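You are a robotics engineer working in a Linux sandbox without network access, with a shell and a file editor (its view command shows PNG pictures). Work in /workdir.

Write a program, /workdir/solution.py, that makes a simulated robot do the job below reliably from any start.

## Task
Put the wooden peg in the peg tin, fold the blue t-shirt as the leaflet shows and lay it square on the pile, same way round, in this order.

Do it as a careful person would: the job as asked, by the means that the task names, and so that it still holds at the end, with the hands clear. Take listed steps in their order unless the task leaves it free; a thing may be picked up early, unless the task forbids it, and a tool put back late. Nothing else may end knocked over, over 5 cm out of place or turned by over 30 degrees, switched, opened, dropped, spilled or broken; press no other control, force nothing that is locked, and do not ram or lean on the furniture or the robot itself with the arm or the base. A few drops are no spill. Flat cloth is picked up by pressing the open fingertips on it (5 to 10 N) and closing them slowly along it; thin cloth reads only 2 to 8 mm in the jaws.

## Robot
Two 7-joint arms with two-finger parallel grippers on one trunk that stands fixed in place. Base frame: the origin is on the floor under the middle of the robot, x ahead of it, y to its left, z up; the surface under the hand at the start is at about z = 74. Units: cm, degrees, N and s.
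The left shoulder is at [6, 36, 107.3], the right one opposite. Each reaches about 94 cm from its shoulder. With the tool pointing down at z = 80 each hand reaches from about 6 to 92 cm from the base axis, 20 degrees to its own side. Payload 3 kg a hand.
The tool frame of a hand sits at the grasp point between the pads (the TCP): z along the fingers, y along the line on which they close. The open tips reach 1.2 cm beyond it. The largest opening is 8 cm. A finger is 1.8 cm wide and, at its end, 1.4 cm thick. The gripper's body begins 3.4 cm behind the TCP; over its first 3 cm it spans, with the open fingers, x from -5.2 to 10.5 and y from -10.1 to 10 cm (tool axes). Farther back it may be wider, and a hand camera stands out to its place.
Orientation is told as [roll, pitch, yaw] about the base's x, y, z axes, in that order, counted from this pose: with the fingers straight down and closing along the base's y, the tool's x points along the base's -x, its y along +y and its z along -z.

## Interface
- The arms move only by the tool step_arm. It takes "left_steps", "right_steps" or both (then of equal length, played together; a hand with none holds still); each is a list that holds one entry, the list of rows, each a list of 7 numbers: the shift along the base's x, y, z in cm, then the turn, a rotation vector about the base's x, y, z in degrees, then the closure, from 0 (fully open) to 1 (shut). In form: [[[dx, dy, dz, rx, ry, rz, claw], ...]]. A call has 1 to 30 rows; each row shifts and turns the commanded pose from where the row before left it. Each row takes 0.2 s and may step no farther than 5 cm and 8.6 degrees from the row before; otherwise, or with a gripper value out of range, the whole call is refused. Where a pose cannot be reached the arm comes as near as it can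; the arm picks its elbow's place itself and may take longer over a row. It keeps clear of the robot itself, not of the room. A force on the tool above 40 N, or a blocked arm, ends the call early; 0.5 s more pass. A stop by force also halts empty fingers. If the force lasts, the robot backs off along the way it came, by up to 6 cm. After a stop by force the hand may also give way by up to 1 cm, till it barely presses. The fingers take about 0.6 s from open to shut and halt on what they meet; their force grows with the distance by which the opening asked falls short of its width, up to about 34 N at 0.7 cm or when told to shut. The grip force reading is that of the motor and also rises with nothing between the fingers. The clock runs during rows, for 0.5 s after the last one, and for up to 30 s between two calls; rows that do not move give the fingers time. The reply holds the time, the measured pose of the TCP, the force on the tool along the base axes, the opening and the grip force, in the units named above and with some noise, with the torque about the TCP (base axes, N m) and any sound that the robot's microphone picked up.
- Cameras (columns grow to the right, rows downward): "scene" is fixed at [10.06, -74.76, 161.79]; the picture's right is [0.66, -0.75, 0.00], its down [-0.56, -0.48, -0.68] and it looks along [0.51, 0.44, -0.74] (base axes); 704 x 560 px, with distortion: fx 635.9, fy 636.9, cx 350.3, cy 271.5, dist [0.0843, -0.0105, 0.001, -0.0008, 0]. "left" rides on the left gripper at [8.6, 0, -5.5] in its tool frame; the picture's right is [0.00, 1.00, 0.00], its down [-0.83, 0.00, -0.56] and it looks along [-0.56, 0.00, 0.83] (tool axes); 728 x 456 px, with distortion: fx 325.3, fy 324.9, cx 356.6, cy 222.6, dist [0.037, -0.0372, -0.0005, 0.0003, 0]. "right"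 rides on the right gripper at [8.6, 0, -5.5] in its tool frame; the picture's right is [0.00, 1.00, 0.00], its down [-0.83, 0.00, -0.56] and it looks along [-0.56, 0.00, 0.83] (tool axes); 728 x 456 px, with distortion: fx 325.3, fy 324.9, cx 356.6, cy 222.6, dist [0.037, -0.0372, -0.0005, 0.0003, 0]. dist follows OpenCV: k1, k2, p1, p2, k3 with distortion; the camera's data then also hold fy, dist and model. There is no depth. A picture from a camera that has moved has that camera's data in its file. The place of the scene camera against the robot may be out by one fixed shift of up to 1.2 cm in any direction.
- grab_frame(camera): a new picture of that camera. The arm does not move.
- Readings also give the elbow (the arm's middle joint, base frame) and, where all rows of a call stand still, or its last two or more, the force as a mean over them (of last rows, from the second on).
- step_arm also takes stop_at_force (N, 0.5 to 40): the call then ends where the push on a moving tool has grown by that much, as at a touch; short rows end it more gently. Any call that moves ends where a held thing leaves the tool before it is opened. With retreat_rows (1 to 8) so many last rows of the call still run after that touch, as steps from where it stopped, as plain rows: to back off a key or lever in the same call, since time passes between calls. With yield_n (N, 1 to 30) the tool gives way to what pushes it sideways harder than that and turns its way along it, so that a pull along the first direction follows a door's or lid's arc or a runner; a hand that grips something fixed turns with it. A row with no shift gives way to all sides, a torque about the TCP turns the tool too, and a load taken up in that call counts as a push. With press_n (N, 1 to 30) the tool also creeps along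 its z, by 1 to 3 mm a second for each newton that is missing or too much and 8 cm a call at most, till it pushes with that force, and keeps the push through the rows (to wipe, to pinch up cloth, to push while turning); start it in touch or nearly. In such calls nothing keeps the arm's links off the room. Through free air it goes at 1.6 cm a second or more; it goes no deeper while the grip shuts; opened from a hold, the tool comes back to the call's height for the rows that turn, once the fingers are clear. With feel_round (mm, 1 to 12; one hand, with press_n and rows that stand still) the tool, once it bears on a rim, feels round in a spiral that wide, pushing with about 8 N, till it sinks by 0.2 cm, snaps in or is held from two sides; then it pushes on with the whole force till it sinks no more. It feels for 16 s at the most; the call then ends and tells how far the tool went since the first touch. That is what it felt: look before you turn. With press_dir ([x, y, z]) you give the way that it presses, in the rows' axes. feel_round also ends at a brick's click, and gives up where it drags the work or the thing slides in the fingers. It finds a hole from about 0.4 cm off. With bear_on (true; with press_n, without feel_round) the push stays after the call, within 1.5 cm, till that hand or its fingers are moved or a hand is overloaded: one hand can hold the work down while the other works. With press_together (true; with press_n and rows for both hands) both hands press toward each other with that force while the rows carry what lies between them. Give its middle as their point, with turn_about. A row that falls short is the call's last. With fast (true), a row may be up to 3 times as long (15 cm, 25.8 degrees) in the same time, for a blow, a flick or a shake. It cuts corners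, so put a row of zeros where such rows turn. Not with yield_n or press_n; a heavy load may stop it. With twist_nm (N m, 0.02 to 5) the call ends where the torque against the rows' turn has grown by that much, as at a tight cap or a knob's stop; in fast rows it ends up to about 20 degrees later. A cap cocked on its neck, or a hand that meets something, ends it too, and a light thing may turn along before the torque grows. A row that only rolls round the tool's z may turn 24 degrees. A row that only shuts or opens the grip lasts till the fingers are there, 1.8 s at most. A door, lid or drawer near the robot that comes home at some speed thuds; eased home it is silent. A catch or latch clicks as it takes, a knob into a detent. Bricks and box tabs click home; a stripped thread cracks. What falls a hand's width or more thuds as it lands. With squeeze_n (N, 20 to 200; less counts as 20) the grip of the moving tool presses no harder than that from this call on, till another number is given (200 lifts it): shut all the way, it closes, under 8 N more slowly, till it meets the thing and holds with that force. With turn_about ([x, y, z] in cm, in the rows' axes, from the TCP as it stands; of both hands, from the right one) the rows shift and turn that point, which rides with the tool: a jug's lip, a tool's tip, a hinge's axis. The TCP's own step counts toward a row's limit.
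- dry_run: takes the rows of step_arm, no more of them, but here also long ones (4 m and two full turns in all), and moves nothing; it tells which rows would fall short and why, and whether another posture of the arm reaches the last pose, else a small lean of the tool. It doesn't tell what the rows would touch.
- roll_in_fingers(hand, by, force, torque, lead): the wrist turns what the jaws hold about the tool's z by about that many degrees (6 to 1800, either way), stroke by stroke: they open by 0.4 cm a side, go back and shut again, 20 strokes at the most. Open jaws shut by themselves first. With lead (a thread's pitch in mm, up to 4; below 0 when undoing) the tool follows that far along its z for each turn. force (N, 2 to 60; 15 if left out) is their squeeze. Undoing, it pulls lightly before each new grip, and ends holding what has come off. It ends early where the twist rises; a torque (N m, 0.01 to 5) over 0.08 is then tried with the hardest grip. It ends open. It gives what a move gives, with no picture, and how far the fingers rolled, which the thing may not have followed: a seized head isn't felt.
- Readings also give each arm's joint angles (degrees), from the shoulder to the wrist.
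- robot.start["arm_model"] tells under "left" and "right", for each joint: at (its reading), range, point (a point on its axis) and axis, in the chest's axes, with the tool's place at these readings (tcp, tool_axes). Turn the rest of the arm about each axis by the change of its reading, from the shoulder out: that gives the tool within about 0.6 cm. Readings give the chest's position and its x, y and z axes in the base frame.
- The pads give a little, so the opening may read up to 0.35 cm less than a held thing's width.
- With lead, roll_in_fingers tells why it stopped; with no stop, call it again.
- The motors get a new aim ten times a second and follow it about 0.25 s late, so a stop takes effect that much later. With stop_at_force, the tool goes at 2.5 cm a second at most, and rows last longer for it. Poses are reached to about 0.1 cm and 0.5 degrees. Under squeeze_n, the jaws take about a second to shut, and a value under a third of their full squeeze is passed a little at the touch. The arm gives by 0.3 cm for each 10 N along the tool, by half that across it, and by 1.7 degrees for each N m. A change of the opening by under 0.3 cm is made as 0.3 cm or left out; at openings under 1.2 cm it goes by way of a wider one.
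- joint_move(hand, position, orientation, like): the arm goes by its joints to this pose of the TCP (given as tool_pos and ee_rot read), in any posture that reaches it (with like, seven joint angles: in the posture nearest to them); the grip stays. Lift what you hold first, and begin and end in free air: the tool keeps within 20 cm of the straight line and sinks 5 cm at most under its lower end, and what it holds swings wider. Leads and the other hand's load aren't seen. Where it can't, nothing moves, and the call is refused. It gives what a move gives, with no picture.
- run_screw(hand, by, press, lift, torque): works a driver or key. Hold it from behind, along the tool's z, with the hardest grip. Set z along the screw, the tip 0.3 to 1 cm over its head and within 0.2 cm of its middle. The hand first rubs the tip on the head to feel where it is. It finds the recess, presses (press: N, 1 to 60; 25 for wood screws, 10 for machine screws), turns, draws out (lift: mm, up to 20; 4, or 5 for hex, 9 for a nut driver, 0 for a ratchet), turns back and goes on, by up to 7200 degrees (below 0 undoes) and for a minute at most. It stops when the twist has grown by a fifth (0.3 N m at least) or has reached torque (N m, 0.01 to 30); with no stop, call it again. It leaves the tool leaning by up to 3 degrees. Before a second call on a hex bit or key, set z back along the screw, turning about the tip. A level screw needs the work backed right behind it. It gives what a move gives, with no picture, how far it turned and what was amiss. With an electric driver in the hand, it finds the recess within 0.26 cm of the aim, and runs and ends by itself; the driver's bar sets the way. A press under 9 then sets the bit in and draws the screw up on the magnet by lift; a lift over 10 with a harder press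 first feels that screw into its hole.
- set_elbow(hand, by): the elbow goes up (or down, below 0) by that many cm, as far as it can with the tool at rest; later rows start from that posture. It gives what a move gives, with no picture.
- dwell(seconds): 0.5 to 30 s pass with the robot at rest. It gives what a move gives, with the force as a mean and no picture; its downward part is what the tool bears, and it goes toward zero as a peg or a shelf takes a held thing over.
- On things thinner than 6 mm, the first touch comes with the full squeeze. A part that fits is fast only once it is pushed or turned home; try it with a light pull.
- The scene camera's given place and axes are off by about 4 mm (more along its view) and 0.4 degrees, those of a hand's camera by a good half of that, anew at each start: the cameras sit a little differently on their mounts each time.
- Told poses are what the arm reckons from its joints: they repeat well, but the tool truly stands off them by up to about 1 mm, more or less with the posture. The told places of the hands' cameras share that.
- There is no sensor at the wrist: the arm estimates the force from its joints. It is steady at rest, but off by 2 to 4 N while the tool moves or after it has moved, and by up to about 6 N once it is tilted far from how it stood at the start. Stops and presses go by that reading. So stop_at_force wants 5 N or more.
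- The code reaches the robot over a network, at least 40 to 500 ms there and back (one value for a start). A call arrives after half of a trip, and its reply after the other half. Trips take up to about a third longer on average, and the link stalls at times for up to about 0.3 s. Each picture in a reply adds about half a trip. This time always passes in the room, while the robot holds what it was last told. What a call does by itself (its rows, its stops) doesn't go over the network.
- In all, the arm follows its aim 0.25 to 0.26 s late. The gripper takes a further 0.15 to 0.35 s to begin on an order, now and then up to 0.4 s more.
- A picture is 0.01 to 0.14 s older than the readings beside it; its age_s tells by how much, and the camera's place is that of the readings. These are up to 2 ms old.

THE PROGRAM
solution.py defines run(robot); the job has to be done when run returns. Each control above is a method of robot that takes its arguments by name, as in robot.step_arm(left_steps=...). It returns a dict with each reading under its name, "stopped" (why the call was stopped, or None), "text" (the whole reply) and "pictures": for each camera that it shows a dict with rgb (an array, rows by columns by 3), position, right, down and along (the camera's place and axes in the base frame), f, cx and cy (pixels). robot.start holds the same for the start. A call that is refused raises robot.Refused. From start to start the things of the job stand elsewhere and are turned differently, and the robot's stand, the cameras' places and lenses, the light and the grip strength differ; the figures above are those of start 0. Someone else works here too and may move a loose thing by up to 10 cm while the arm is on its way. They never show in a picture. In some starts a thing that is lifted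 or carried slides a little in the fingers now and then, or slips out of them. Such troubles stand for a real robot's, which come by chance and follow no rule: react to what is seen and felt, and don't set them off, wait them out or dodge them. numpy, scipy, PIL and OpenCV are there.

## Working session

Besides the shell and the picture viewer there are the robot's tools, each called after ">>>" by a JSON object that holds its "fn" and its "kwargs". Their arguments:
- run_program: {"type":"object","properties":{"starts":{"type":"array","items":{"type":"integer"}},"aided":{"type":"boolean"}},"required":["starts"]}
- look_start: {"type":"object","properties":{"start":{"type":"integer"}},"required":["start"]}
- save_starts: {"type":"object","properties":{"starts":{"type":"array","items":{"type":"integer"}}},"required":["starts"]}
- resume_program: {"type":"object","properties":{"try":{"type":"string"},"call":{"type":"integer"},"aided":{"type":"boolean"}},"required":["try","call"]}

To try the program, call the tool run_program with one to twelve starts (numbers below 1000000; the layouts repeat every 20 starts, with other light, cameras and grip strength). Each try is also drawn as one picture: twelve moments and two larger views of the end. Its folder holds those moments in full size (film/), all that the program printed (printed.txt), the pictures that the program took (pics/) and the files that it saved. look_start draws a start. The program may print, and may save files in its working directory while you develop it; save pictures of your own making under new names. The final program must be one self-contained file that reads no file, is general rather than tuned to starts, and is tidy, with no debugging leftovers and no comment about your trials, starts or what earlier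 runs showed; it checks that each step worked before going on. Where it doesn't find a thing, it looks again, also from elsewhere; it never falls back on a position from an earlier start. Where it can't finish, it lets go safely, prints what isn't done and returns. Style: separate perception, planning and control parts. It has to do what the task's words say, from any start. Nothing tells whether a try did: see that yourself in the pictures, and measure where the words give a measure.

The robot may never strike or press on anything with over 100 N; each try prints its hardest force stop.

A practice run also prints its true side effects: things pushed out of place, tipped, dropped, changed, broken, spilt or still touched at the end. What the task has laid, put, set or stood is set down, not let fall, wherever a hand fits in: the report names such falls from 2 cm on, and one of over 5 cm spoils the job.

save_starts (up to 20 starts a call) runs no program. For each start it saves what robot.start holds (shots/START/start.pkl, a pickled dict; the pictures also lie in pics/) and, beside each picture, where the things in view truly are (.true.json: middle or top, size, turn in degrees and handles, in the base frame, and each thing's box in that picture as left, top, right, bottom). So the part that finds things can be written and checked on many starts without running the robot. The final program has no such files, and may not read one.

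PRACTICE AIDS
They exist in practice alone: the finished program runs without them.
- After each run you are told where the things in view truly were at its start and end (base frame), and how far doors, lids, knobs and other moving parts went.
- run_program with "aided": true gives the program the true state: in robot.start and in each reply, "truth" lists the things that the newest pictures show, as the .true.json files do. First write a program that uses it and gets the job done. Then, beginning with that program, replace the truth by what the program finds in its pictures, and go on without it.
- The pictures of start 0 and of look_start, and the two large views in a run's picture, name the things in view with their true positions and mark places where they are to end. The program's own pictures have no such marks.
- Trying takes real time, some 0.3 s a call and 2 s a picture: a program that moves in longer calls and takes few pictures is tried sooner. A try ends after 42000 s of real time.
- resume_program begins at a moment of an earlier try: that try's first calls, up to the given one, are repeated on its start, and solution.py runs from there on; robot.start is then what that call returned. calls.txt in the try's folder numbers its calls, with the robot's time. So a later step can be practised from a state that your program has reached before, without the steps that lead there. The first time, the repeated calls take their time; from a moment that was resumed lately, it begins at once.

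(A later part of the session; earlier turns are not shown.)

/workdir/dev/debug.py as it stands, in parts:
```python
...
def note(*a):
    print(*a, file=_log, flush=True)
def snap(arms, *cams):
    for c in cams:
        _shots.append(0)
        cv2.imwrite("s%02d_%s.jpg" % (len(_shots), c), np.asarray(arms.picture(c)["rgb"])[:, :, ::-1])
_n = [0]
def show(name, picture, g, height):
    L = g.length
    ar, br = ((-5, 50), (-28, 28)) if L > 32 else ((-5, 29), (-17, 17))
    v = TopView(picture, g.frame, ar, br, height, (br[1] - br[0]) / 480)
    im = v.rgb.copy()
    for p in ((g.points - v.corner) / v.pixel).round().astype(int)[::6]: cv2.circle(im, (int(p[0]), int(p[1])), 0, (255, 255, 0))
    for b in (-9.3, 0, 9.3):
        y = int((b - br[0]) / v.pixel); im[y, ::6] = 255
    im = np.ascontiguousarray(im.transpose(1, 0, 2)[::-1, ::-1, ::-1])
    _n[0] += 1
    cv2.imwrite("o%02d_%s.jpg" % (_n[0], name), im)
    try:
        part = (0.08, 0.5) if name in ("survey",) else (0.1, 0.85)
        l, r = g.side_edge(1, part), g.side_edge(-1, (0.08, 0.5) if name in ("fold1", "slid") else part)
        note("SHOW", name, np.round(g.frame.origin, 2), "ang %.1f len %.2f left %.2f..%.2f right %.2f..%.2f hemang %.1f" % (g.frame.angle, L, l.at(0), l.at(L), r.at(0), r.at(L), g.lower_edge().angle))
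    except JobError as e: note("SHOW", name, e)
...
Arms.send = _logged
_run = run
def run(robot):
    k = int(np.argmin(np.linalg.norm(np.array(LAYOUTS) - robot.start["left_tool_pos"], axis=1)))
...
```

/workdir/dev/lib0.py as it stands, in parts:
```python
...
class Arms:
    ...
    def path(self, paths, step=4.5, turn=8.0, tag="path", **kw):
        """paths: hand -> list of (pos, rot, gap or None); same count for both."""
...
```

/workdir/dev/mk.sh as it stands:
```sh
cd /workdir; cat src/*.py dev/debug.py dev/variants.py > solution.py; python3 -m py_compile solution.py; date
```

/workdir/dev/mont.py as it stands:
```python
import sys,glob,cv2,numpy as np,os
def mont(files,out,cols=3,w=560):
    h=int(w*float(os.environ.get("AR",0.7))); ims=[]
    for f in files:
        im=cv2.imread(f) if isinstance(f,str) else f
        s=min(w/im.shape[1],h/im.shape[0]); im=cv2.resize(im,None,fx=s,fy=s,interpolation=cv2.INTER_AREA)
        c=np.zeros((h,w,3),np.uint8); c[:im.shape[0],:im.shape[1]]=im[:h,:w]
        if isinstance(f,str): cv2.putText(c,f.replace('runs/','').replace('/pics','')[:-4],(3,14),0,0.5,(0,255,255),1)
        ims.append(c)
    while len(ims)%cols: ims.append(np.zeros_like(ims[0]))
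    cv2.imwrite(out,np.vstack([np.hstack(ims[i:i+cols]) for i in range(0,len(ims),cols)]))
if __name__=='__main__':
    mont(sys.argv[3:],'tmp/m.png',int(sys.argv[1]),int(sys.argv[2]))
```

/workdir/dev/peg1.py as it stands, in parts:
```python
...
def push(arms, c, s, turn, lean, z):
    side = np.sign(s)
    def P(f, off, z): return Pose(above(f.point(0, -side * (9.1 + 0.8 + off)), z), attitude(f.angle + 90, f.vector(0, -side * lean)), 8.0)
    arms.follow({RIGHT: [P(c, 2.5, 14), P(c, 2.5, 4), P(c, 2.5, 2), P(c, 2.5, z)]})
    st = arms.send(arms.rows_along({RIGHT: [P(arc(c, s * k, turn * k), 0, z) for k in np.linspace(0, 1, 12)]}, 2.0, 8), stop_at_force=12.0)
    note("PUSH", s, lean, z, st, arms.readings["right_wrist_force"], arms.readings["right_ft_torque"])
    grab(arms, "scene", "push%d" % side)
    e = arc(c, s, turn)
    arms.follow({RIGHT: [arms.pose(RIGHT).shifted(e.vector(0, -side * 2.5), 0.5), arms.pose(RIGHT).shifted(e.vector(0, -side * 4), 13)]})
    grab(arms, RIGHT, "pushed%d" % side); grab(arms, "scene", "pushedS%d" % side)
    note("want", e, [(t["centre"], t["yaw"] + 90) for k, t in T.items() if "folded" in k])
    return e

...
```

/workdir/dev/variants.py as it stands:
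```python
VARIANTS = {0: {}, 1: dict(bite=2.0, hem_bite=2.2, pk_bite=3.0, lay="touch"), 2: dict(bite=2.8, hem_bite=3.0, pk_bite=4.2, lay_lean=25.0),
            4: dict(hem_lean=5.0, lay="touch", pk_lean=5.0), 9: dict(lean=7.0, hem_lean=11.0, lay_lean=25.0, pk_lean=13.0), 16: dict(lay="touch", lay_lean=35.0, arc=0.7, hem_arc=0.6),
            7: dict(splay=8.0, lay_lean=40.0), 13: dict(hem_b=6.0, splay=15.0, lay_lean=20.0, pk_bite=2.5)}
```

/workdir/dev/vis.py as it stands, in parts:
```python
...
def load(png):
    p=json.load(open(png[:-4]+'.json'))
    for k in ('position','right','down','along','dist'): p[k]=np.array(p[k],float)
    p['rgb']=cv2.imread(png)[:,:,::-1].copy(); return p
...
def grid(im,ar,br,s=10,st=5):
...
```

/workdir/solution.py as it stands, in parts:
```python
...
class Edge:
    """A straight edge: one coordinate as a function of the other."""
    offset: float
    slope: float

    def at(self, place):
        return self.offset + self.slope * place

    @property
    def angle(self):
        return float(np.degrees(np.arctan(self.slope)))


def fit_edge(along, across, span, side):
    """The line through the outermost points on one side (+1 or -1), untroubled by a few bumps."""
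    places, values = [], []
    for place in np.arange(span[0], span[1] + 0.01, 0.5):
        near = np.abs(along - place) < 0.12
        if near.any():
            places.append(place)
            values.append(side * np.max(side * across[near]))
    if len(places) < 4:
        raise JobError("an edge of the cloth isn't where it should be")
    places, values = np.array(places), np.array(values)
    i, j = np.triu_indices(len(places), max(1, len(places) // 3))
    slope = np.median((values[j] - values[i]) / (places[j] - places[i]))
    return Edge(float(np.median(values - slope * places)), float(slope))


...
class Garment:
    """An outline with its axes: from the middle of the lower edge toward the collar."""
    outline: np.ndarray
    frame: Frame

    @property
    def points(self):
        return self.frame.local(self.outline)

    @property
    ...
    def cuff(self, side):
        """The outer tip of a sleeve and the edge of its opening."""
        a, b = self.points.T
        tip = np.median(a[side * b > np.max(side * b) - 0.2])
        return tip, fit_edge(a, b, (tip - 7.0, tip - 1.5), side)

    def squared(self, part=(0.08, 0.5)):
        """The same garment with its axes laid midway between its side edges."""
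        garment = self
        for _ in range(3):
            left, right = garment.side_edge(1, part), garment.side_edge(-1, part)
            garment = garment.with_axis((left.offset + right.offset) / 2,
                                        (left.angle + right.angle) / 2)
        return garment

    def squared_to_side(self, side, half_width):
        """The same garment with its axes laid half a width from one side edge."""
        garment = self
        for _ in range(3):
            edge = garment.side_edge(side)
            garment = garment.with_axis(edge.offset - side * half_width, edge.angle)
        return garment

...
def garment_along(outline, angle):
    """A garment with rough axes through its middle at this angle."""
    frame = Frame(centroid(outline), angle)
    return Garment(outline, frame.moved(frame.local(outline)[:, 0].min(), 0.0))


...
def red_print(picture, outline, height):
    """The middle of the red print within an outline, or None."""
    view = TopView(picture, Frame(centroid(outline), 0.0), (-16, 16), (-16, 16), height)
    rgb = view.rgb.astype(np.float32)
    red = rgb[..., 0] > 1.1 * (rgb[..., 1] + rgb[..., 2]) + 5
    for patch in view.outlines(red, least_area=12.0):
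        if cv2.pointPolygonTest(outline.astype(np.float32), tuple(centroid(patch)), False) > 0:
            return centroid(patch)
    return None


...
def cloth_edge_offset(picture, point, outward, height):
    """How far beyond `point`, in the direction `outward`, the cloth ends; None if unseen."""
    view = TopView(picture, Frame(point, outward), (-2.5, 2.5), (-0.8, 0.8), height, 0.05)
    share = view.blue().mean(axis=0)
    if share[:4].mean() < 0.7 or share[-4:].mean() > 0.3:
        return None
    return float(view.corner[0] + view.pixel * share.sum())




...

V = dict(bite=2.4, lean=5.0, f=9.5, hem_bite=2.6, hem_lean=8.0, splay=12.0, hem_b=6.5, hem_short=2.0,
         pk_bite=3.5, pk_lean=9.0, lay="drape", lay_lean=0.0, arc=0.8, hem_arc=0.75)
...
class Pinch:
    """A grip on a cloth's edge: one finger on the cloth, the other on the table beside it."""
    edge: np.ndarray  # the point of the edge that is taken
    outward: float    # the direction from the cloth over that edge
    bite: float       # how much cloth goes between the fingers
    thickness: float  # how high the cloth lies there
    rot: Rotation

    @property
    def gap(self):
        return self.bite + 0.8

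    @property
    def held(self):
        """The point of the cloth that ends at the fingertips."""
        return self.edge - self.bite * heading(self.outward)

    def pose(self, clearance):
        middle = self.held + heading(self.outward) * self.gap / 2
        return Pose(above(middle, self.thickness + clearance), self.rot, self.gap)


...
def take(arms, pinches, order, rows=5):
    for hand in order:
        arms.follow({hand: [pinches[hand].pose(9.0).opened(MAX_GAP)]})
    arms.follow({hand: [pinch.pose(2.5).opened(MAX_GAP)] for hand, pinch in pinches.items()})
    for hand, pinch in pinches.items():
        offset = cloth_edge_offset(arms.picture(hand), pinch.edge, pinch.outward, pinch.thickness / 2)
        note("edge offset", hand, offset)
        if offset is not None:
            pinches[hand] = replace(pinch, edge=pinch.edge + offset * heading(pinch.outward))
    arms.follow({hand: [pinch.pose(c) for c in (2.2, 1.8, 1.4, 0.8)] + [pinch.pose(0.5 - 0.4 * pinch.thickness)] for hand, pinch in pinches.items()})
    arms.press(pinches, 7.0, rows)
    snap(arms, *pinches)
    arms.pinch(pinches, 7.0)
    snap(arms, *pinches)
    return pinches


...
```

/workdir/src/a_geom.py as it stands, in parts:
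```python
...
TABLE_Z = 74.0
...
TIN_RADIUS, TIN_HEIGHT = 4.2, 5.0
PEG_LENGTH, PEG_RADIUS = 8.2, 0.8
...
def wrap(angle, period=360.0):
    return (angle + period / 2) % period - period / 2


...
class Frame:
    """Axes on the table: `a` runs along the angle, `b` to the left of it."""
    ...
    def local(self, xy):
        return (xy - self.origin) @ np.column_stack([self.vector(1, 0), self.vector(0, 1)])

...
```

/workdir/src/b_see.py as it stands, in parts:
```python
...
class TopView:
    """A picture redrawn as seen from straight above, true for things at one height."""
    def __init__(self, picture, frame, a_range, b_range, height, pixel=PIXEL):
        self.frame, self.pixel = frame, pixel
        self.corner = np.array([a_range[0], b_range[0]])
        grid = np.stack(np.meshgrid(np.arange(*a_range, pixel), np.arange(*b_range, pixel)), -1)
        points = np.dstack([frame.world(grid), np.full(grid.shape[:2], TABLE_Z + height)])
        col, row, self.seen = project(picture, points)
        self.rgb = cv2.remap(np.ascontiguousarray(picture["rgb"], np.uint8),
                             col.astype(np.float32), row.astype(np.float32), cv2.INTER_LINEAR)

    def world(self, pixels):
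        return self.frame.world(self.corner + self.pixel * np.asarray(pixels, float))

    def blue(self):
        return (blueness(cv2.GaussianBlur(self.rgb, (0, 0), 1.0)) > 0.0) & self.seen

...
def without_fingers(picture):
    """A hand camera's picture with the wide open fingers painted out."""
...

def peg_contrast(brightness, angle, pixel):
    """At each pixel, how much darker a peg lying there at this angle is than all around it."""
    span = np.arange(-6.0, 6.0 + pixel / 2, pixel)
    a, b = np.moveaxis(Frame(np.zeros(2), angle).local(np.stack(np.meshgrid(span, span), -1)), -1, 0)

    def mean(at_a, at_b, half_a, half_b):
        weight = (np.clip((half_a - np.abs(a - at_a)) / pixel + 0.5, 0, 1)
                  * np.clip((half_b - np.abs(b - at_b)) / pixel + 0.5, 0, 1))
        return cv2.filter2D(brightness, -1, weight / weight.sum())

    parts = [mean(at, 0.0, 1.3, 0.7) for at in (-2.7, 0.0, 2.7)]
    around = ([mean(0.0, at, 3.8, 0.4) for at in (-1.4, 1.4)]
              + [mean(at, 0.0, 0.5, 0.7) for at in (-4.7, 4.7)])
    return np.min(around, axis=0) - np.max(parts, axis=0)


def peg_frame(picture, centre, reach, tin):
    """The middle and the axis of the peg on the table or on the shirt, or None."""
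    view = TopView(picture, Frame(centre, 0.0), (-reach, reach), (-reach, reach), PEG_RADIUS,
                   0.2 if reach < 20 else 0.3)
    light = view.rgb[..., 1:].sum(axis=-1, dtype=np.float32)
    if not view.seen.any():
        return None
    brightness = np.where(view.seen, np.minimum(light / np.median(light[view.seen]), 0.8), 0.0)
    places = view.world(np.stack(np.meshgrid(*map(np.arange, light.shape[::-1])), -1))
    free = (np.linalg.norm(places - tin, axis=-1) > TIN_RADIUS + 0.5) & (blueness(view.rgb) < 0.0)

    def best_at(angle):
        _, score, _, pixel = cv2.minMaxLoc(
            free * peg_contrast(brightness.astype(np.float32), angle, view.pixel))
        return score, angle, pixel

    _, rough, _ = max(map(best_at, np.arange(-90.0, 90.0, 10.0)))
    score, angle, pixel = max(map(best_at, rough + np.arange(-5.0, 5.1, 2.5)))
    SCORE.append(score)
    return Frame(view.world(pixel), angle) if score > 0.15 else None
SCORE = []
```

View /workdir/tmp/m.png

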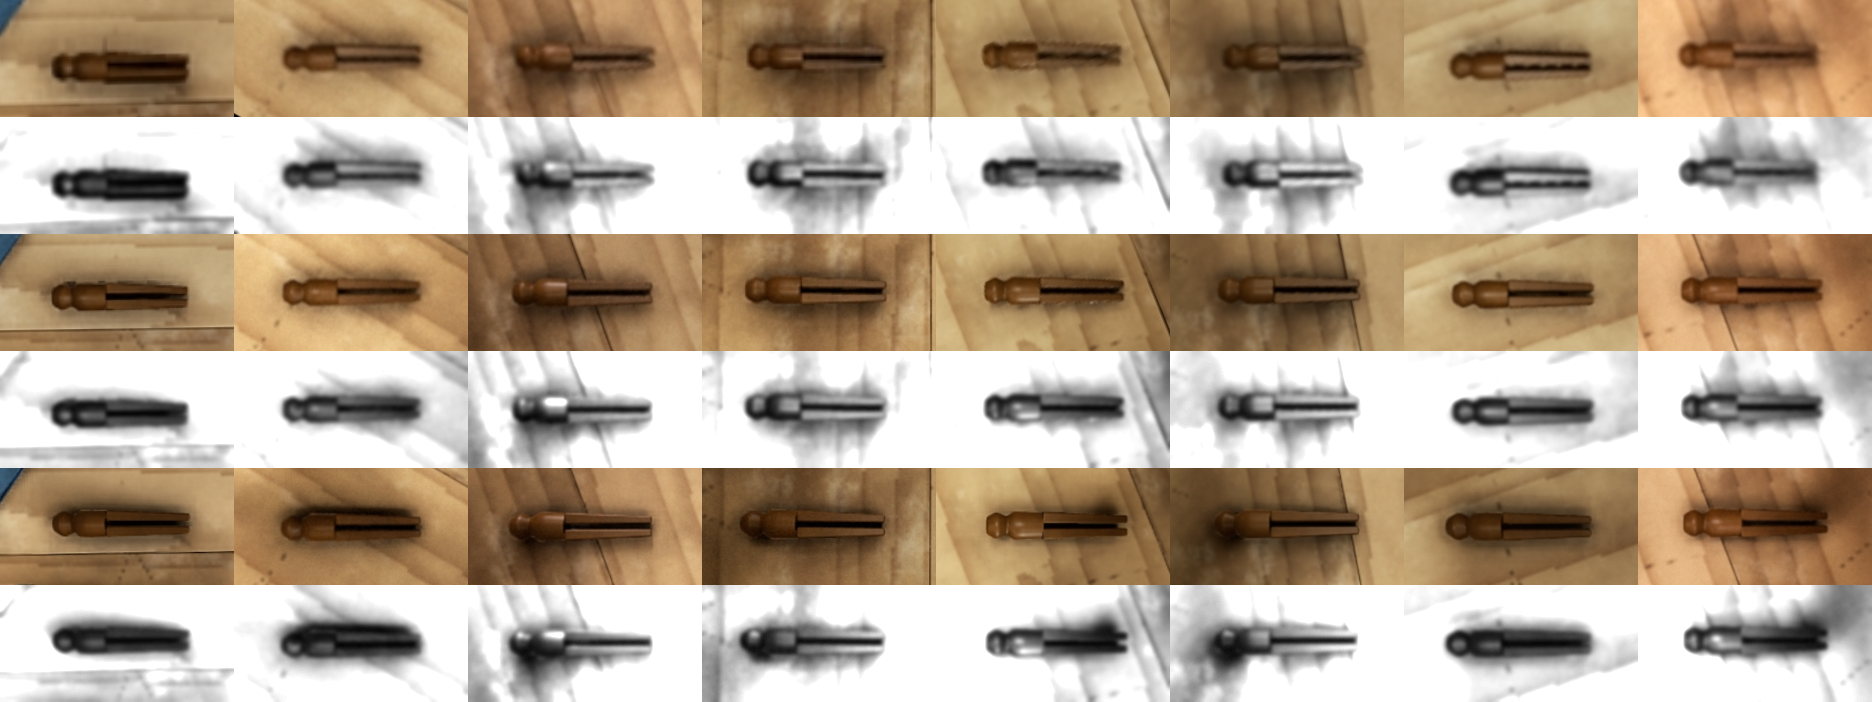

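```bash
cd /workdir && python3 - <<'E'
s=open('src/b_see.py').read()
i=s.index('def peg_contrast'); 
s=s[:i]+'''def peg_contrast(brightness, angle, pixel):
    """At each pixel, how much darker a peg lying there at this angle is than all around it."""
    span = pixel * np.arange(-int(6.0 / pixel), int(6.0 / pixel) + 1)
    a, b = np.moveaxis(Frame(np.zeros(2), angle).local(np.stack(np.meshgrid(span, span), -1)), -1, 0)

    def mean(at_a, at_b, half_a, half_b):
        weight = (np.clip((half_a - np.abs(a - at_a)) / pixel + 0.5, 0, 1)
                  * np.clip((half_b - np.abs(b - at_b)) / pixel + 0.5, 0, 1))
        return cv2.filter2D(brightness, -1, weight / weight.sum())

    parts = [mean(at, 0.0, 1.4, 0.8) for at in (-2.8, 0.0, 2.8)]
    around = ([mean(at, side, 2.0, 0.4) for at in (-2.0, 2.0) for side in (-1.5, 1.5)]
              + [mean(at, 0.0, 0.5, 0.8) for at in (-5.0, 5.0)])
    least = np.min(around, axis=0) - np.max(parts, axis=0)
    return (least + np.mean(around, axis=0) - np.mean(parts, axis=0)) / 2 * (least > 0)


def peg_frame(picture, centre, reach, tin):
    """The middle and the axis of the peg on the table or on the shirt, or None."""
    view = TopView(picture, Frame(centre, 0.0), (-reach, reach), (-reach, reach), PEG_RADIUS, 0.2)
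    if not view.seen.any():
        return None
    light = cv2.erode(view.rgb[..., 1], cv2.getStructuringElement(cv2.MORPH_CROSS, (3, 3)))
    light = view.seen * light / max(np.median(light[view.seen]), 1.0)
    brightness = np.log(np.clip(light, 0.2, 0.9)).astype(np.float32)
    free = (np.linalg.norm(view.places - tin, axis=-1) > TIN_RADIUS + 1.0) & ~view.blue()

    def best_at(angle):
        _, score, _, pixel = cv2.minMaxLoc(free * peg_contrast(brightness, angle, view.pixel))
        return score, angle, pixel

    _, rough, _ = max(map(best_at, np.arange(-90.0, 90.0, 10.0)))
    score, angle, pixel = max(map(best_at, rough + np.arange(-5.0, 5.1, 2.5)))
    SCORE.append(score)
    return Frame(view.world(pixel), angle) if score > 0.3 else None
SCORE = []
'''
s=s.replace('''        points = np.dstack([frame.world(grid), np.full(grid.shape[:2], TABLE_Z + height)])
''','''        self.places = frame.world(grid)
        points = np.dstack([self.places, np.full(grid.shape[:2], TABLE_Z + height)])
''')
open('src/b_see.py','w').write(s)
E
cat > dev/t_peg.py <<'E'
import sys,glob,pickle,time,numpy as np
sys.path.insert(0,'/workdir'); import solution as S
for d in sorted(glob.glob('runs/010_start*')):
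    out=d[9:]
    for n,reach in (('survey',30),('surveyL',30),('peg',15),('hover',7),('done',25)):
        p,T=pickle.load(open(f'{d}/p_{n}.pkl','rb'))
        if n=='survey': T=pickle.load(open(f'{d}/p_surveyL.pkl','rb'))[1]
        tin=np.array(T['peg tin']['centre'][:2]); peg=np.array(T['wooden peg']['centre'][:2])
        if n!='hover': p=S.without_fingers(p)
        c=np.array([50,14.]) if reach==30 else peg+.5
        t0=time.time(); f=S.peg_frame(p,c,reach,tin); out+=' |%s %s %.2f'%(n[:4],None if f is None else '%s %.0f'%(np.round(S.Frame(peg,T['wooden peg']['yaw']+90).local(f.origin),1),S.wrap(f.angle-T['wooden peg']['yaw']-90,180)),S.SCORE[-1])
        if n=='surveyL': out+=' %.1fs'%(time.time()-t0)
        if reach==30: S.peg_frame(p,c,reach,peg); out+=' (%.2f)'%S.SCORE[-1]
    print(out)
E
sh dev/mk.sh; python3 dev/t_peg.py
```

```text
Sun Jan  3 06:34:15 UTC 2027
start0 |surv [-0.1  0.5] 2 0.88 (0.30) |surv [0.3 0.7] 2 1.09 0.5s (0.64) |peg [0.1 0.3] 2 1.06 |hove [ 0.3 -0.3] 2 1.07 |done None 0.26
start1 |surv [ 0.3 -0.1] 0 1.16 (0.33) |surv [-0.1 -0.3] -2 0.83 0.6s (0.50) |peg [ 0.1 -0. ] 0 0.78 |hove [ 0.2 -0.2] 0 0.99 |done None 0.26
start10 |surv [-0.  -0.3] 0 1.09 (0.53) |surv [ 0.4 -0.2] 0 1.02 0.5s (0.56) |peg [ 0.6 -0.2] 0 0.99 |hove [ 0.8 -0.2] 0 1.01 |done [ 25.5 -11.5] 78 0.64
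start11 |surv [0.3 0.2] 4 0.98 (0.39) |surv [-0.4 -0.4] -1 0.65 0.5s (0.63) |peg [-0.2 -0.2] -1 0.74 |hove [ 0.2 -0.4] -1 0.58 |done None 0.26
start2 |surv [0.4 0.1] -5 0.87 (0.38) |surv [-0.7  0.2] -2 0.56 0.5s (0.43) |peg [-0.6  0.3] 0 0.65 |hove [-0.2  0.4] -2 0.70 |done [-24.3 -10.5] 84 0.63
start3 |surv [0.5 0. ] 0 0.94 (0.34) |surv [-0.3 -0. ] 2 0.72 0.6s (0.56) |peg [-0.3  0.1] 2 0.75 |hove [-0.5  0.1] 2 0.75 |done [  2.6 -25.4] 10 0.64
start4 |surv [ 0.4 -0. ] -0 1.09 (0.45) |surv [-0.   0.2] -0 0.88 0.5s (0.62) |peg [0.  0.1] -0 0.93 |hove [0.2 0.2] -0 0.94 |done None 0.26
start5 |surv [-0.1  0.3] 3 1.08 (0.34) |surv [-0.1 -0.2] 0 0.71 0.5s (0.48) |peg [ 0.2 -0.2] 0 0.75 |hove [ 0.2 -0.2] 0 0.69 |done [ 2.6 -2.3] 42 0.40
start6 |surv [ 0.4 -0.4] -0 1.02 (0.42) |surv [ 0.1 -0.1] 2 0.68 0.5s (0.61) |peg [ 0.4 -0.2] -0 0.76 |hove [ 0.6 -0.3] -0 0.70 |done [ 1.3 25.3] 14 0.54
start7 |surv [0.3 0.5] -1 0.86 (0.28) |surv [0.  0.1] 2 0.61 0.5s (0.50) |peg [0.1 0.1] 2 0.72 |hove [-0.7  0.2] 2 0.64 |done [ -9.5 -25.3] 70 0.31
start8 |surv [-0.3  0.2] 0 0.51 (0.35) |surv [0.1 0.3] 0 0.93 0.6s (0.52) |peg [0.1 0.1] 0 0.80 |hove [-0.3  0. ] 0 0.99 |done None 0.26
start9 |surv [-0.  -0.1] 0 0.97 (0.34) |surv [0.1 0.3] 0 0.96 0.5s (0.44) |peg [0.1 0.1] -2 0.96 |hove [0.2 0.3] 0 1.08 |done None 0.26
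```

```bash
cd /workdir && grep -h "peg now\|tin now" runs/010_*/log.txt | head -30 | tr '\n' ';'; ls runs/006_start2 | tr '\n' ' '; d=runs/006_start2; AR=0.75 python3 dev/mont.py 4 500 $d/s0[3-6]* $d/s09* $d/s1[0-2]* $d/s1[5689]* $d/o02* $d/o05* $d/o06* $d/s17*
```

```text
peg now [58.9, 17.7, 74.8] [58.9 17.7];tin now [49.2, 19.0, 76.5] [49.2 19. ];peg now [31.2, 8.4, 74.8] [31.2  8.4];tin now [68.1, 12.4, 76.5] [68.1 12.4];peg now [63.0, 6.4, 74.8] [63.   6.4];tin now [41.6, 15.1, 76.5] [41.6 15.1];peg now [39.0, 12.1, 74.8] [39.  12.1];tin now [57.9, 12.7, 76.5] [57.9 12.7];peg now [37.3, 8.0, 74.8] [37.3  8. ];tin now [67.5, 10.2, 76.5] [67.5 10.2];peg now [43.9, 12.0, 74.8] [43.9 12. ];tin now [54.6, 20.2, 76.5] [54.6 20.2];peg now [31.1, 19.8, 74.8] [31.1 19.8];tin now [41.5, 8.0, 76.5] [41.5  8. ];peg now [41.2, 13.2, 74.8] [41.2 13.2];tin now [59.4, 16.8, 76.5] [59.4 16.8];peg now [36.1, 10.7, 74.8] [36.1 10.7];tin now [53.6, 19.1, 76.5] [53.6 19.1];peg now [40.4, 10.1, 74.8] [40.4 10.1];tin now [65.8, 18.1, 76.5] [65.8 18.1];peg now [33.5, 1.8, 74.8] [33.5  1.8];tin now [68.3, 11.4, 76.5] [68.3 11.4];peg now [36.3, -3.6, 74.8] [36.3 -3.6];tin now [64.4, 6.1, 76.5] [64.4  6.1];calls.txt film film.png log.txt o01_survey.jpg o02_fold1.jpg o03_slid.jpg o04_pile.jpg o05_fold2.jpg o06_fold3.jpg o07_end.jpg pics printed.txt s01_left.jpg s02_right.jpg s03_left.jpg s04_right.jpg s05_left.jpg s06_right.jpg s07_left.jpg s08_right.jpg s09_left.jpg s10_right.jpg s11_left.jpg s12_right.jpg s13_left.jpg s14_right.jpg s15_left.jpg s16_right.jpg s17_scene.jpg s18_left.jpg s19_right.jpg s20_right.jpg s21_right.jpg s22_scene.jpg s23_right.jpg s24_scene.jpg s25_right.jpg s26_scene.jpg s27_scene.jpg s28_right.jpg s29_scene.jpg solution.py 
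```

View /workdir/tmp/m.png

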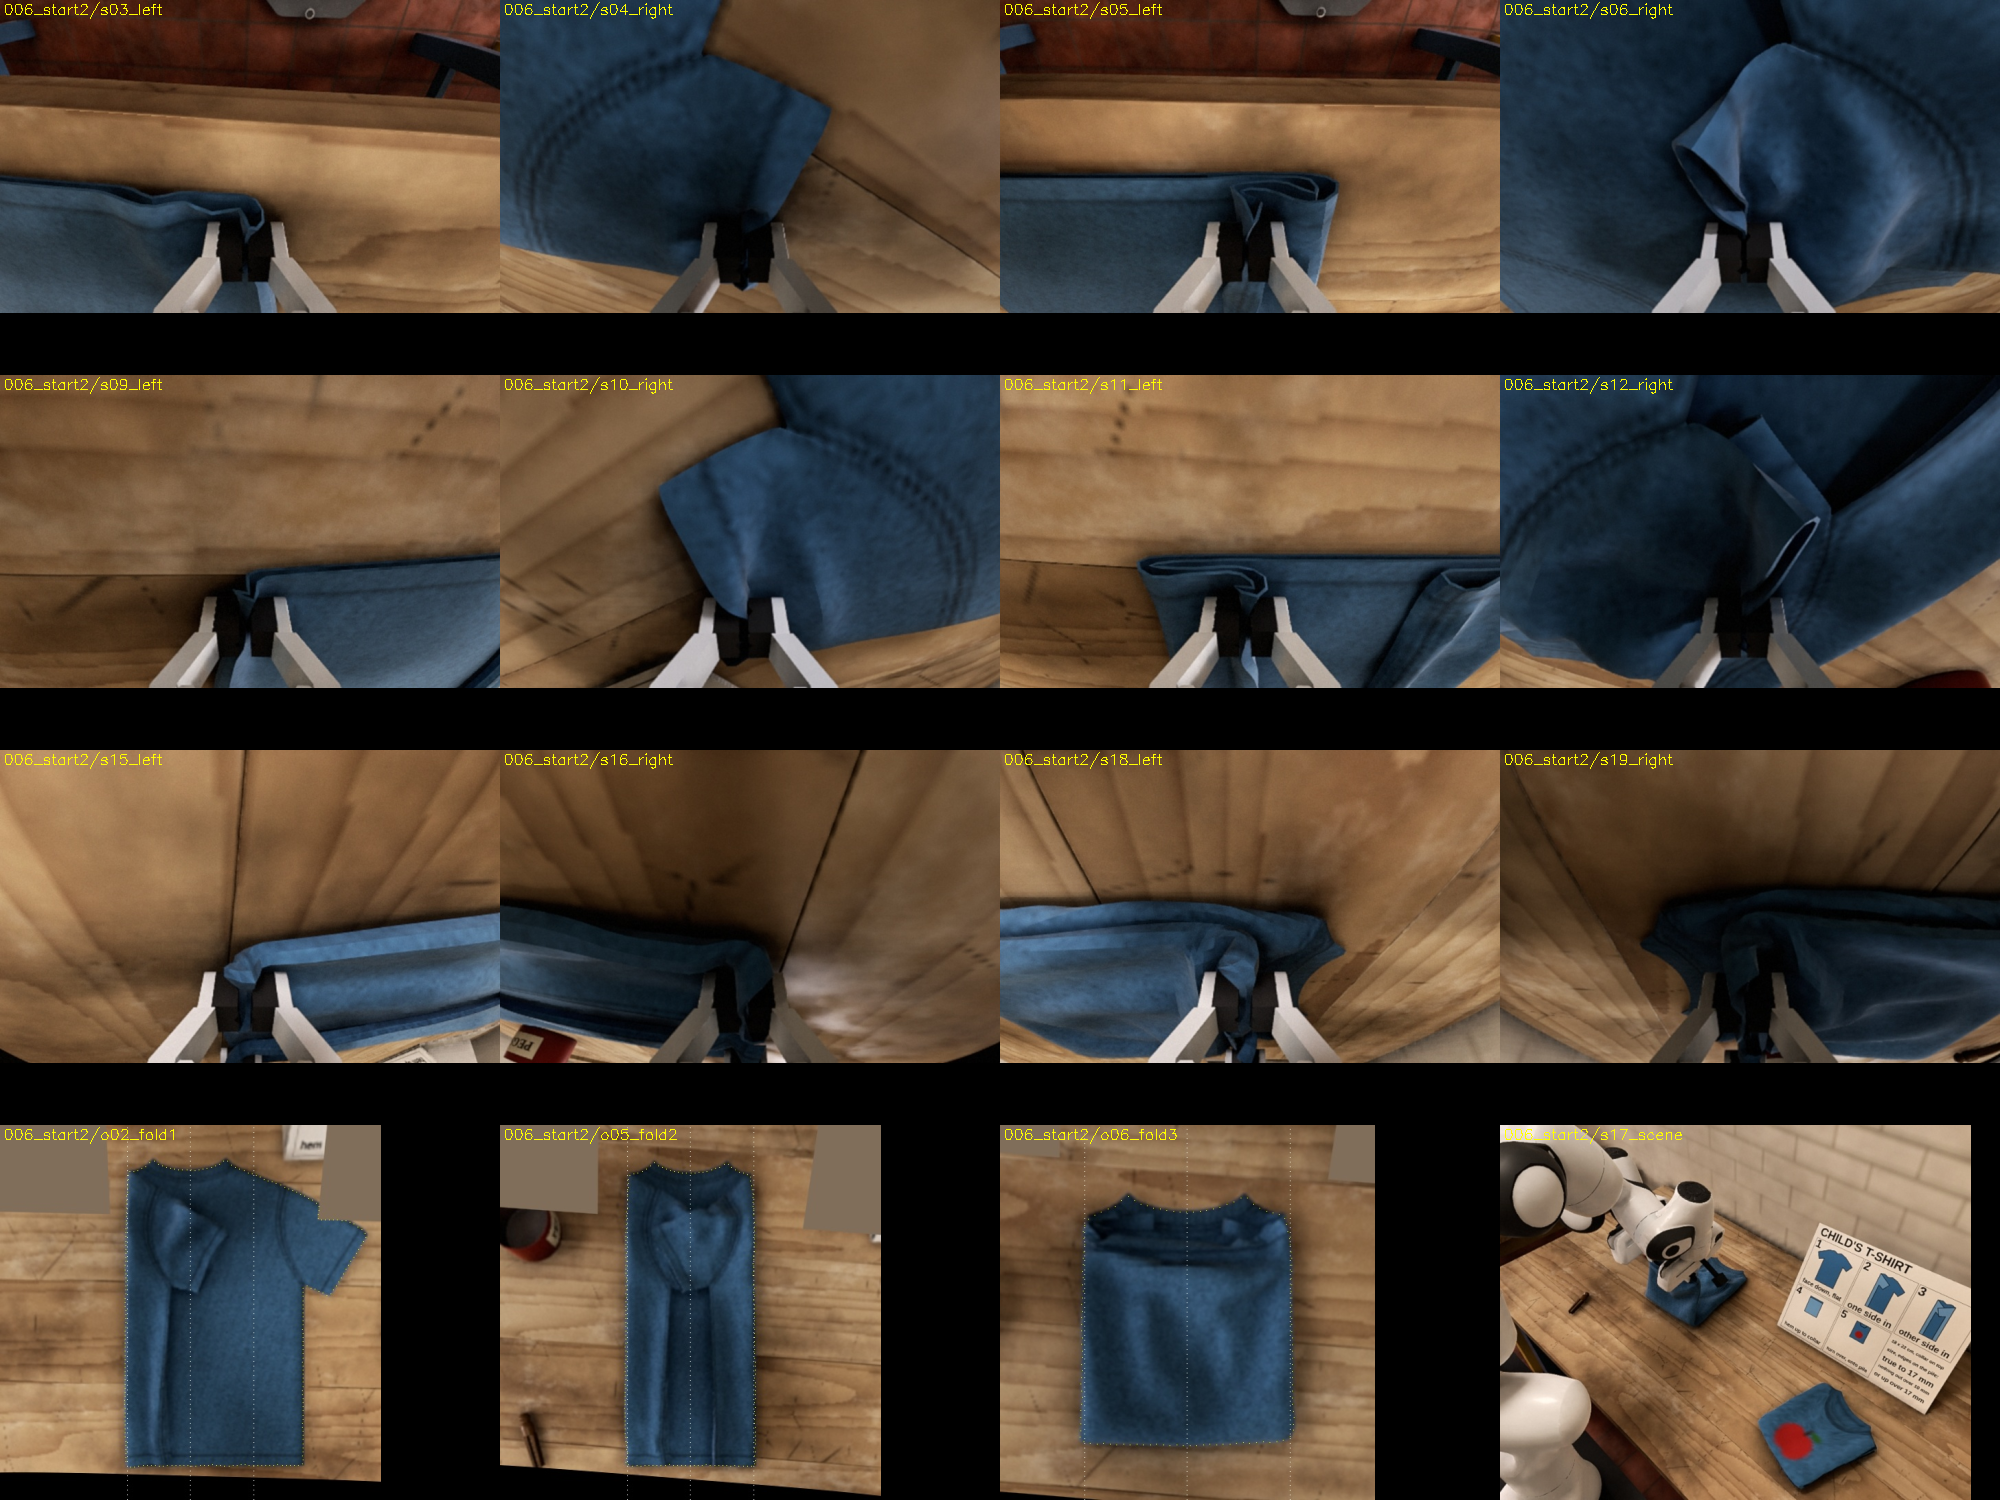

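```bash
cd /workdir && grep "^t=" runs/010_start0/log.txt | cut -c1-200; for k in 2 5 8 11; do grep -B1 '!!' runs/010_start$k/log.txt | head -1 | cut -c1-120; done; for k in 0 1 2 3 4 5 6 7 8 9 10 11; do grep -B1 "set_gap" runs/010_start$k/log.txt | head -1 | cut -c1-100; done
```

```text
t=1.9 run/test/follow | l [47.8, 14.0, 112.8] [0, 20, 0] F[-1, 1, -2] gap 7.99 gf 0 q[14, -3, 10, 110, 8, 92, 22] | r [47.8, -31.9, 122.8] [0, 20, 0] F[2, 1, -1] gap 7.99 gf 0 q[6, -11, -1, 103, 2, 10
t=5.2 run/test/follow | l [61.6, 17.7, 90.7] [0, 20, 0] F[-2, 1, 0] gap 7.99 gf 0 q[10, 28, 7, 100, 3, 72, 16]
t=9.0 run/test/follow | l [59.0, 16.5, 82.0] [0, 22, -89] F[-1, 0, -2] gap 4.51 gf 0 q[14, 30, 12, 114, -34, 52, -40]
t=11.2 run/test/follow | l [58.9, 16.5, 74.5] [0, 22, -89] F[0, 0, 2] gap 4.51 gf 0 q[15, 39, 10, 111, -37, 46, -35]
t=13.2 run/test/set_gap | l [58.9, 16.5, 74.4] [0, 22, -88] F[0, -1, 2] gap 1.54 gf 34 q[15, 39, 10, 111, -37, 47, -35]
t=17.6 run/test/follow | l [54.0, 19.1, 92.6] [0, 20, 0] F[-2, 0, -2] gap 1.54 gf 35 q[10, 14, 8, 118, 4, 67, 15]
t=21.1 run/test/follow | l [52.8, 19.1, 85.5] [0, -26, 0] F[0, -1, 0] gap 1.54 gf 34 q[46, 14, -34, 143, -76, -1, 92]
t=22.8 run/test/follow | l [52.7, 18.9, 83.4] [0, -26, 0] F[-1, 0, 0] gap 1.54 gf 34 q[48, 20, -36, 138, -94, -4, 110]
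t=26.4 <module>/run/test | l [50.1, 19.1, 78.7] [0, -26, 0] F[-1, -1, 0] gap 1.54 gf 34 q[-24, 26, 37, 140, -114, 20, 118]
t=28.9 run/test/set_gap | l [50.1, 19.0, 78.7] [0, -26, 0] F[-1, -2, 1] gap 3.05 gf 0 q[-24, 26, 37, 140, -114, 20, 118]
t=31.7 run/test/follow | l [53.0, 19.0, 90.8] [0, 20, 0] F[-1, -1, -1] gap 7.99 gf 0 q[-37, 26, 58, 120, -16, 65, 31]
t=16.9 <module>/run/test | l [71.2, 10.2, 79.5] [0, -15, 0] F[0, -1, 3] gap 1.55 gf 39 q[25, 42, -4, 102, -9, 22, 30]
t=16.6 <module>/run/test | l [63.5, 16.9, 79.8] [0, -15, 0] F[-1, -1, 1] gap 1.34 gf 22 q[21, 31, -4, 124, -16, 12, 33]
t=17.3 <module>/run/test | l [72.1, 11.5, 79.5] [0, -15, 0] F[0, 0, 0] gap 1.54 gf 36 q[24, 43, -4, 101, -8, 22, 29]
t=19.5 <module>/run/test | l [60.7, 12.6, 78.9] [0, -15, 0] F[-1, -1, 1] gap 1.36 gf 37 q[29, 31, -7, 126, -17, 10, 40]
t=11.2 run/test/follow | l [58.9, 16.5, 74.5] [0, 22, -89] F[0, 0, 2] gap 4.51 gf 0 q[15, 39, 10, 11
t=13.5 run/test/follow | l [30.6, 7.4, 74.4] [0, 22, -120] F[1, 2, 2] gap 4.50 gf 0 q[32, 23, 19, 14
t=6.5 run/test/follow | l [38.4, 8.4, 74.5] [0, 22, 20] F[1, -2, 1] gap 4.50 gf 0 q[24, 26, 12, 139,
t=7.6 run/test/follow | l [45.2, 12.1, 74.5] [0, 22, 0] F[1, 2, -1] gap 4.51 gf 0 q[18, 31, 10, 128,
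t=6.8 run/test/follow | l [32.2, 19.4, 74.5] [0, 22, -27] F[1, 2, -1] gap 4.51 gf 0 q[18, 18, 12, 15
t=7.1 run/test/follow | l [42.4, 13.7, 74.5] [0, 22, 22] F[-1, -1, 0] gap 4.51 gf 0 q[15, 26, 12, 13
t=6.4 run/test/follow | l [37.3, 10.4, 74.4] [0, 22, -17] F[0, 0, 0] gap 4.50 gf 0 q[22, 26, 13, 138
t=6.6 run/test/follow | l [41.6, 10.3, 74.5] [0, 22, 11] F[0, -1, -2] gap 4.50 gf 0 q[20, 28, 11, 13
t=7.8 run/test/follow | l [33.9, 0.7, 74.4] [0, 22, -70] F[0, 0, 0] gap 4.51 gf 0 q[36, 31, 16, 128,
t=8.6 run/test/follow | l [36.6, -4.7, 74.5] [0, 22, -73] F[0, 1, 2] gap 4.49 gf 0 q[39, 38, 16, 115
t=10.6 run/test/follow | l [63.9, 5.7, 74.5] [0, 22, -40] F[1, 1, -1] gap 4.50 gf 0 q[21, 58, 10, 74
t=8.2 run/test/follow | l [40.1, 12.5, 74.4] [0, 22, 21] F[0, 0, 0] gap 4.51 gf 0 q[19, 25, 11, 140,
```

```bash
cd /workdir && cat > src/a_geom.py <<'E'
"""Put the peg in its tin, fold the t-shirt as the leaflet shows and lay it on the pile.

A limp shirt only stays square in two hands, and the left hand doesn't reach the pile. So the
pile is slid toward the middle to take the shirt and is then slid back to where it stood.

Units are cm, degrees and N, in the robot's base frame. The file has five parts:
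geometry, perception, planning, control and the job itself.
"""
from dataclasses import dataclass, replace

import cv2
import numpy as np
from scipy.optimize import minimize
from scipy.spatial.transform import Rotation

LEFT, RIGHT = HANDS = ("left", "right")
SIDE_OF = {LEFT: 1, RIGHT: -1}
SHOULDER = {LEFT: np.array([6.0, 36.0, 107.3]), RIGHT: np.array([6.0, -36.0, 107.3])}
TABLE_Z = 74.0
MAX_GAP = 8.0
TIP_REACH = 1.2  # how far the fingertips stand beyond the TCP
TIN_RADIUS, TIN_HEIGHT = 4.2, 5.0
PEG_LENGTH, PEG_RADIUS = 8.2, 0.8
PILE_HEIGHT = 4.2
FOLDED_WIDTH, FOLDED_LENGTH = 18.0, 22.0  # from the leaflet


class JobError(Exception):
    """A step could not be done."""


class NotSeen(JobError):
    """A picture doesn't show what was looked for."""


# ---------------------------------------------------------------- geometry

def heading(angle):
    """The horizontal unit vector at this angle from the base's x."""
    return np.array([np.cos(np.radians(angle)), np.sin(np.radians(angle))])


def bearing(vector):
    return float(np.degrees(np.arctan2(vector[1], vector[0])))


def wrap(angle, period=360.0):
    return (angle + period / 2) % period - period / 2


def distance(p, q):
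    return float(np.linalg.norm(p - q))


def parts(count):
    """Even steps from just after 0 to 1."""
    return np.arange(1, count + 1) / count


def above(xy, height):
    """The point at this height over the table."""
    return np.array([xy[0], xy[1], TABLE_Z + height])


def attitude(yaw, lean=(0.0, 0.0)):
    """Fingers down at this yaw, with the hand leant toward `lean` by its length in degrees."""
    return (Rotation.from_rotvec([-lean[1], lean[0], 0.0], degrees=True)
            * Rotation.from_rotvec([0.0, 0.0, yaw], degrees=True))


@dataclass(frozen=True)
class Frame:
    """Axes on the table: `a` runs along the angle, `b` to the left of it."""
    origin: np.ndarray
    angle: float

    @property
    def axes(self):
        cos, sin = heading(self.angle)
        return np.array([[cos, sin], [-sin, cos]])

    def vector(self, a, b):
        return np.array([a, b]) @ self.axes

    def point(self, a, b):
        return self.origin + self.vector(a, b)

    def local(self, xy):
        return (xy - self.origin) @ self.axes.T

    def world(self, ab):
        return self.origin + np.asarray(ab) @ self.axes

    def moved(self, a, b, turn=0.0):
        return Frame(self.point(a, b), self.angle + turn)

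    def toward(self, other, part):
        return Frame(self.origin + part * (other.origin - self.origin),
                     self.angle + part * (other.angle - self.angle))

    def swung(self, length, turn):
        """The axes after they have gone this far to their left, on an arc."""
        return self.moved(*length * np.sinc(turn / 360) * heading(90 + turn / 2), turn)


@dataclass(frozen=True)
class Pose:
    """A hand's place, given by the point between its fingertips; no gap keeps the grip."""
    tip: np.ndarray
    rot: Rotation
    gap: float = None

    @property
    def tcp(self):
        return self.tip + self.rot.apply([0.0, 0.0, TIP_REACH])

    @property
    def height(self):
        return self.tip[2] - TABLE_Z

    def shifted(self, xy=(0.0, 0.0), up=0.0):
        return replace(self, tip=self.tip + [xy[0], xy[1], up])

    def at_height(self, height):
        return replace(self, tip=above(self.tip, height))

    def opened(self, gap):
        return replace(self, gap=gap)

    def carried(self, old, new):
        """The pose that stands to the axes `new` as this one stands to `old`."""
        return replace(self, tip=above(new.world(old.local(self.tip[:2])), self.height),
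                       rot=attitude(new.angle - old.angle) * self.rot)


E
cat > src/b_see.py <<'E'
# -------------------------------------------------------------- perception

def project(picture, points):
    """The pixels at which points appear, and whether they lie within the picture."""
    rays = points - np.asarray(picture["position"])
    depth = np.maximum(rays @ np.asarray(picture["along"]), 1e-3)
    x = rays @ np.asarray(picture["right"]) / depth
    y = rays @ np.asarray(picture["down"]) / depth
    k1, k2, p1, p2, k3 = picture.get("dist", np.zeros(5))
    r2 = np.minimum(x * x + y * y, 2.2)
    radial = 1 + r2 * (k1 + r2 * (k2 + r2 * k3))
    col = picture["cx"] + picture["f"] * (x * radial + 2 * p1 * x * y + p2 * (r2 + 2 * x * x))
    row = picture["cy"] + picture.get("fy", picture["f"]) * (
        y * radial + p1 * (r2 + 2 * y * y) + 2 * p2 * x * y)
    rows, cols = picture["rgb"].shape[:2]
    return col, row, (col > 0) & (col < cols - 1) & (row > 0) & (row < rows - 1)


def finger_mask(picture):
    """The pixels of a hand camera's picture that its fingers may cover."""
    mask = np.zeros(picture["rgb"].shape[:2], np.uint8)
    finger = np.array([[0.31, 0.20], [0.66, 0.20], [1.25, 0.80], [0.50, 0.80], [0.31, 0.52]])
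    finger[:, 0] -= (MAX_GAP - picture["gap"]) * np.array([0.045, 0.045, 0.06, 0.06, 0.045])
    for side in (1, -1):
        corners = finger * [side, 1] * picture["f"] + [picture["cx"], picture["cy"]]
        cv2.fillPoly(mask, [corners.astype(np.int32)], 1)
    return mask


class TopView:
    """A hand camera's picture redrawn as from straight above, true for things at one height."""

    def __init__(self, picture, frame, reach, height, pixel=0.1):
        self.frame, self.pixel = frame, pixel
        self.corner = -np.broadcast_to(reach, 2)
        self.places = frame.world(np.stack(
            np.meshgrid(*(np.arange(low, -low, pixel) for low in self.corner)), -1))
        col, row, within = project(
            picture, np.dstack([self.places, np.full(self.places.shape[:2], TABLE_Z + height)]))
        col, row = col.astype(np.float32), row.astype(np.float32)
        self.rgb = cv2.remap(picture["rgb"], col, row, cv2.INTER_LINEAR)
        self.seen = within & (cv2.remap(finger_mask(picture), col, row, cv2.INTER_NEAREST) == 0)
        self.red, self.green, self.blue = np.moveaxis(
            cv2.GaussianBlur(self.rgb.astype(np.float32), (0, 0), 1.0), -1, 0)

    def world(self, pixels):
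        return self.frame.world(self.corner + self.pixel * np.asarray(pixels, float))

    def cloth(self):
        return (self.blue > self.red) & self.seen

    def on_wood(self, values):
        """The usual value on the table top."""
        wood = self.seen & (self.red > 1.3 * self.blue) & (self.red < 2.0 * self.green)
        if not wood.any():
            raise NotSeen("the table can't be seen")
        return np.median(values[wood])

    def colourless(self):
        """What is white, grey or black, judged against the colour of the table."""
        yellow = (self.green - self.blue) / (self.red + self.green + self.blue + 40)
        reddish = (self.red > 2.2 * self.green) & (self.red > 0.3 * self.on_wood(self.red))
        bluish = self.blue > 1.3 * self.red + 3
        return (yellow < self.on_wood(yellow) - 0.045) & ~reddish & ~bluish & self.seen

    def outlines(self, mask, least_area, thinnest=0.5):
        """The outlines of a mask's patches, largest first."""
        size = int(thinnest / self.pixel) | 1
        mask = cv2.morphologyEx(mask.astype(np.uint8), cv2.MORPH_OPEN,
                                cv2.getStructuringElement(cv2.MORPH_ELLIPSE, (size, size)))
        contours, _ = cv2.findContours(mask, cv2.RETR_EXTERNAL, cv2.CHAIN_APPROX_NONE)
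        return [self.world(c[:, 0]) for c in sorted(contours, key=cv2.contourArea, reverse=True)
                if cv2.contourArea(c) * self.pixel ** 2 >= least_area]


def area(outline):
    return cv2.contourArea(outline.astype(np.float32))


def centroid(outline):
    m = cv2.moments(outline.astype(np.float32))
    return np.array([m["m10"], m["m01"]]) / m["m00"]


def find_tin(picture, near, reach):
    """The middle of the tin: grey and black just inside its rim, none of that just outside."""
    view = TopView(picture, Frame(near, 0.0), reach, TIN_HEIGHT, 0.15)
    radius = view.pixel * np.hypot(*np.mgrid[-36:37, -36:37])
    inner, outer = (np.abs(radius - TIN_RADIUS - offset) < 0.4 for offset in (-0.5, 0.3))
    score = cv2.filter2D(np.where(view.seen, view.colourless(), 0.3).astype(np.float32), -1,
                         inner / inner.sum() - outer / outer.sum())
    _, best, _, pixel = cv2.minMaxLoc(cv2.GaussianBlur(score, (0, 0), 0.7))
    note("tin score", round(best, 2), view.world(pixel))
    if best < 0.33:
        raise NotSeen("the peg tin can't be seen")
    return view.world(pixel)


def tin_holds_peg(picture, tin):
    """Whether wood covers part of the tin's grey floor."""
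    view = TopView(picture, Frame(tin, 0.0), 8.0, TIN_HEIGHT)
    inside = view.seen & (np.linalg.norm(view.places - tin, axis=-1) < TIN_RADIUS - 0.8)
    note("tin share", 1 - view.colourless()[inside].mean())
    return inside.any() and view.colourless()[inside].mean() < 0.93


def peg_contrast(brightness, angle, pixel):
    """At each pixel, how much darker a peg lying there at this angle is than all around it."""
    span = pixel * np.arange(-int(6.0 / pixel), int(6.0 / pixel) + 1)
    grid = np.stack(np.meshgrid(span, span), -1)
    a, b = np.moveaxis(Frame(np.zeros(2), angle).local(grid), -1, 0)

    def mean(at_a, at_b, half_a, half_b):
        weight = (np.clip((half_a - np.abs(a - at_a)) / pixel + 0.5, 0, 1)
                  * np.clip((half_b - np.abs(b - at_b)) / pixel + 0.5, 0, 1))
        return cv2.filter2D(brightness, -1, weight / weight.sum(), borderType=cv2.BORDER_CONSTANT)

    thirds = [mean(at, 0.0, 1.4, PEG_RADIUS) for at in (-2.8, 0.0, 2.8)]
    around = ([mean(at, side, 2.0, 0.4) for at in (-2.0, 2.0) for side in (-1.5, 1.5)]
              + [mean(at, 0.0, 0.5, PEG_RADIUS) for at in (-5.0, 5.0)])
    least = np.min(around, axis=0) - np.max(thirds, axis=0)
    return (least + np.mean(around, axis=0) - np.mean(thirds, axis=0)) / 2 * (least > 0.1)


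def find_peg(picture, near, reach, tin):
    """The middle and the axis of the peg, where it lies outside the tin."""
    view = TopView(picture, Frame(near, 0.0), reach, PEG_RADIUS, 0.2)
    light = cv2.erode(view.rgb[..., 1], cv2.getStructuringElement(cv2.MORPH_CROSS, (3, 3)))
    light = np.clip(view.seen * light / view.on_wood(light), 0.2, 0.9)
    brightness = np.log(light / 0.2).astype(np.float32)
    free = (np.linalg.norm(view.places - tin, axis=-1) > TIN_RADIUS + 0.8) & ~view.cloth()

    def best_at(angle):
        _, score, _, pixel = cv2.minMaxLoc(free * peg_contrast(brightness, angle, view.pixel))
        return score, angle, pixel

    _, rough, _ = max(map(best_at, np.arange(-90.0, 90.0, 10.0)))
    score, angle, pixel = max(map(best_at, rough + np.arange(-5.0, 5.1, 2.5)))
    note("peg score", round(score, 2), view.world(pixel), angle)
    if score < 0.4:
        raise NotSeen("the peg can't be seen")
    return Frame(view.world(pixel), angle)


def find_leaflet(picture, near, reach):
    """The near left corner of the ground that the leaflet stands on."""
    view = TopView(picture, Frame(near, 0.0), reach, 0.0, 0.2)
    white = view.colourless() & (view.blue > 1.3 * view.on_wood(view.blue))
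    white = cv2.morphologyEx(white.astype(np.uint8), cv2.MORPH_CLOSE, np.ones((11, 11), np.uint8))
    patches = view.outlines(white, least_area=25.0, thinnest=2.0)
    if not patches:
        raise NotSeen("the leaflet can't be seen")
    x, y = np.vstack(patches).T
    return np.array([x.min(), y[x < x.min() + 9.0].max()])


def cloth_patches(picture, near, reach, height, pixel=0.1):
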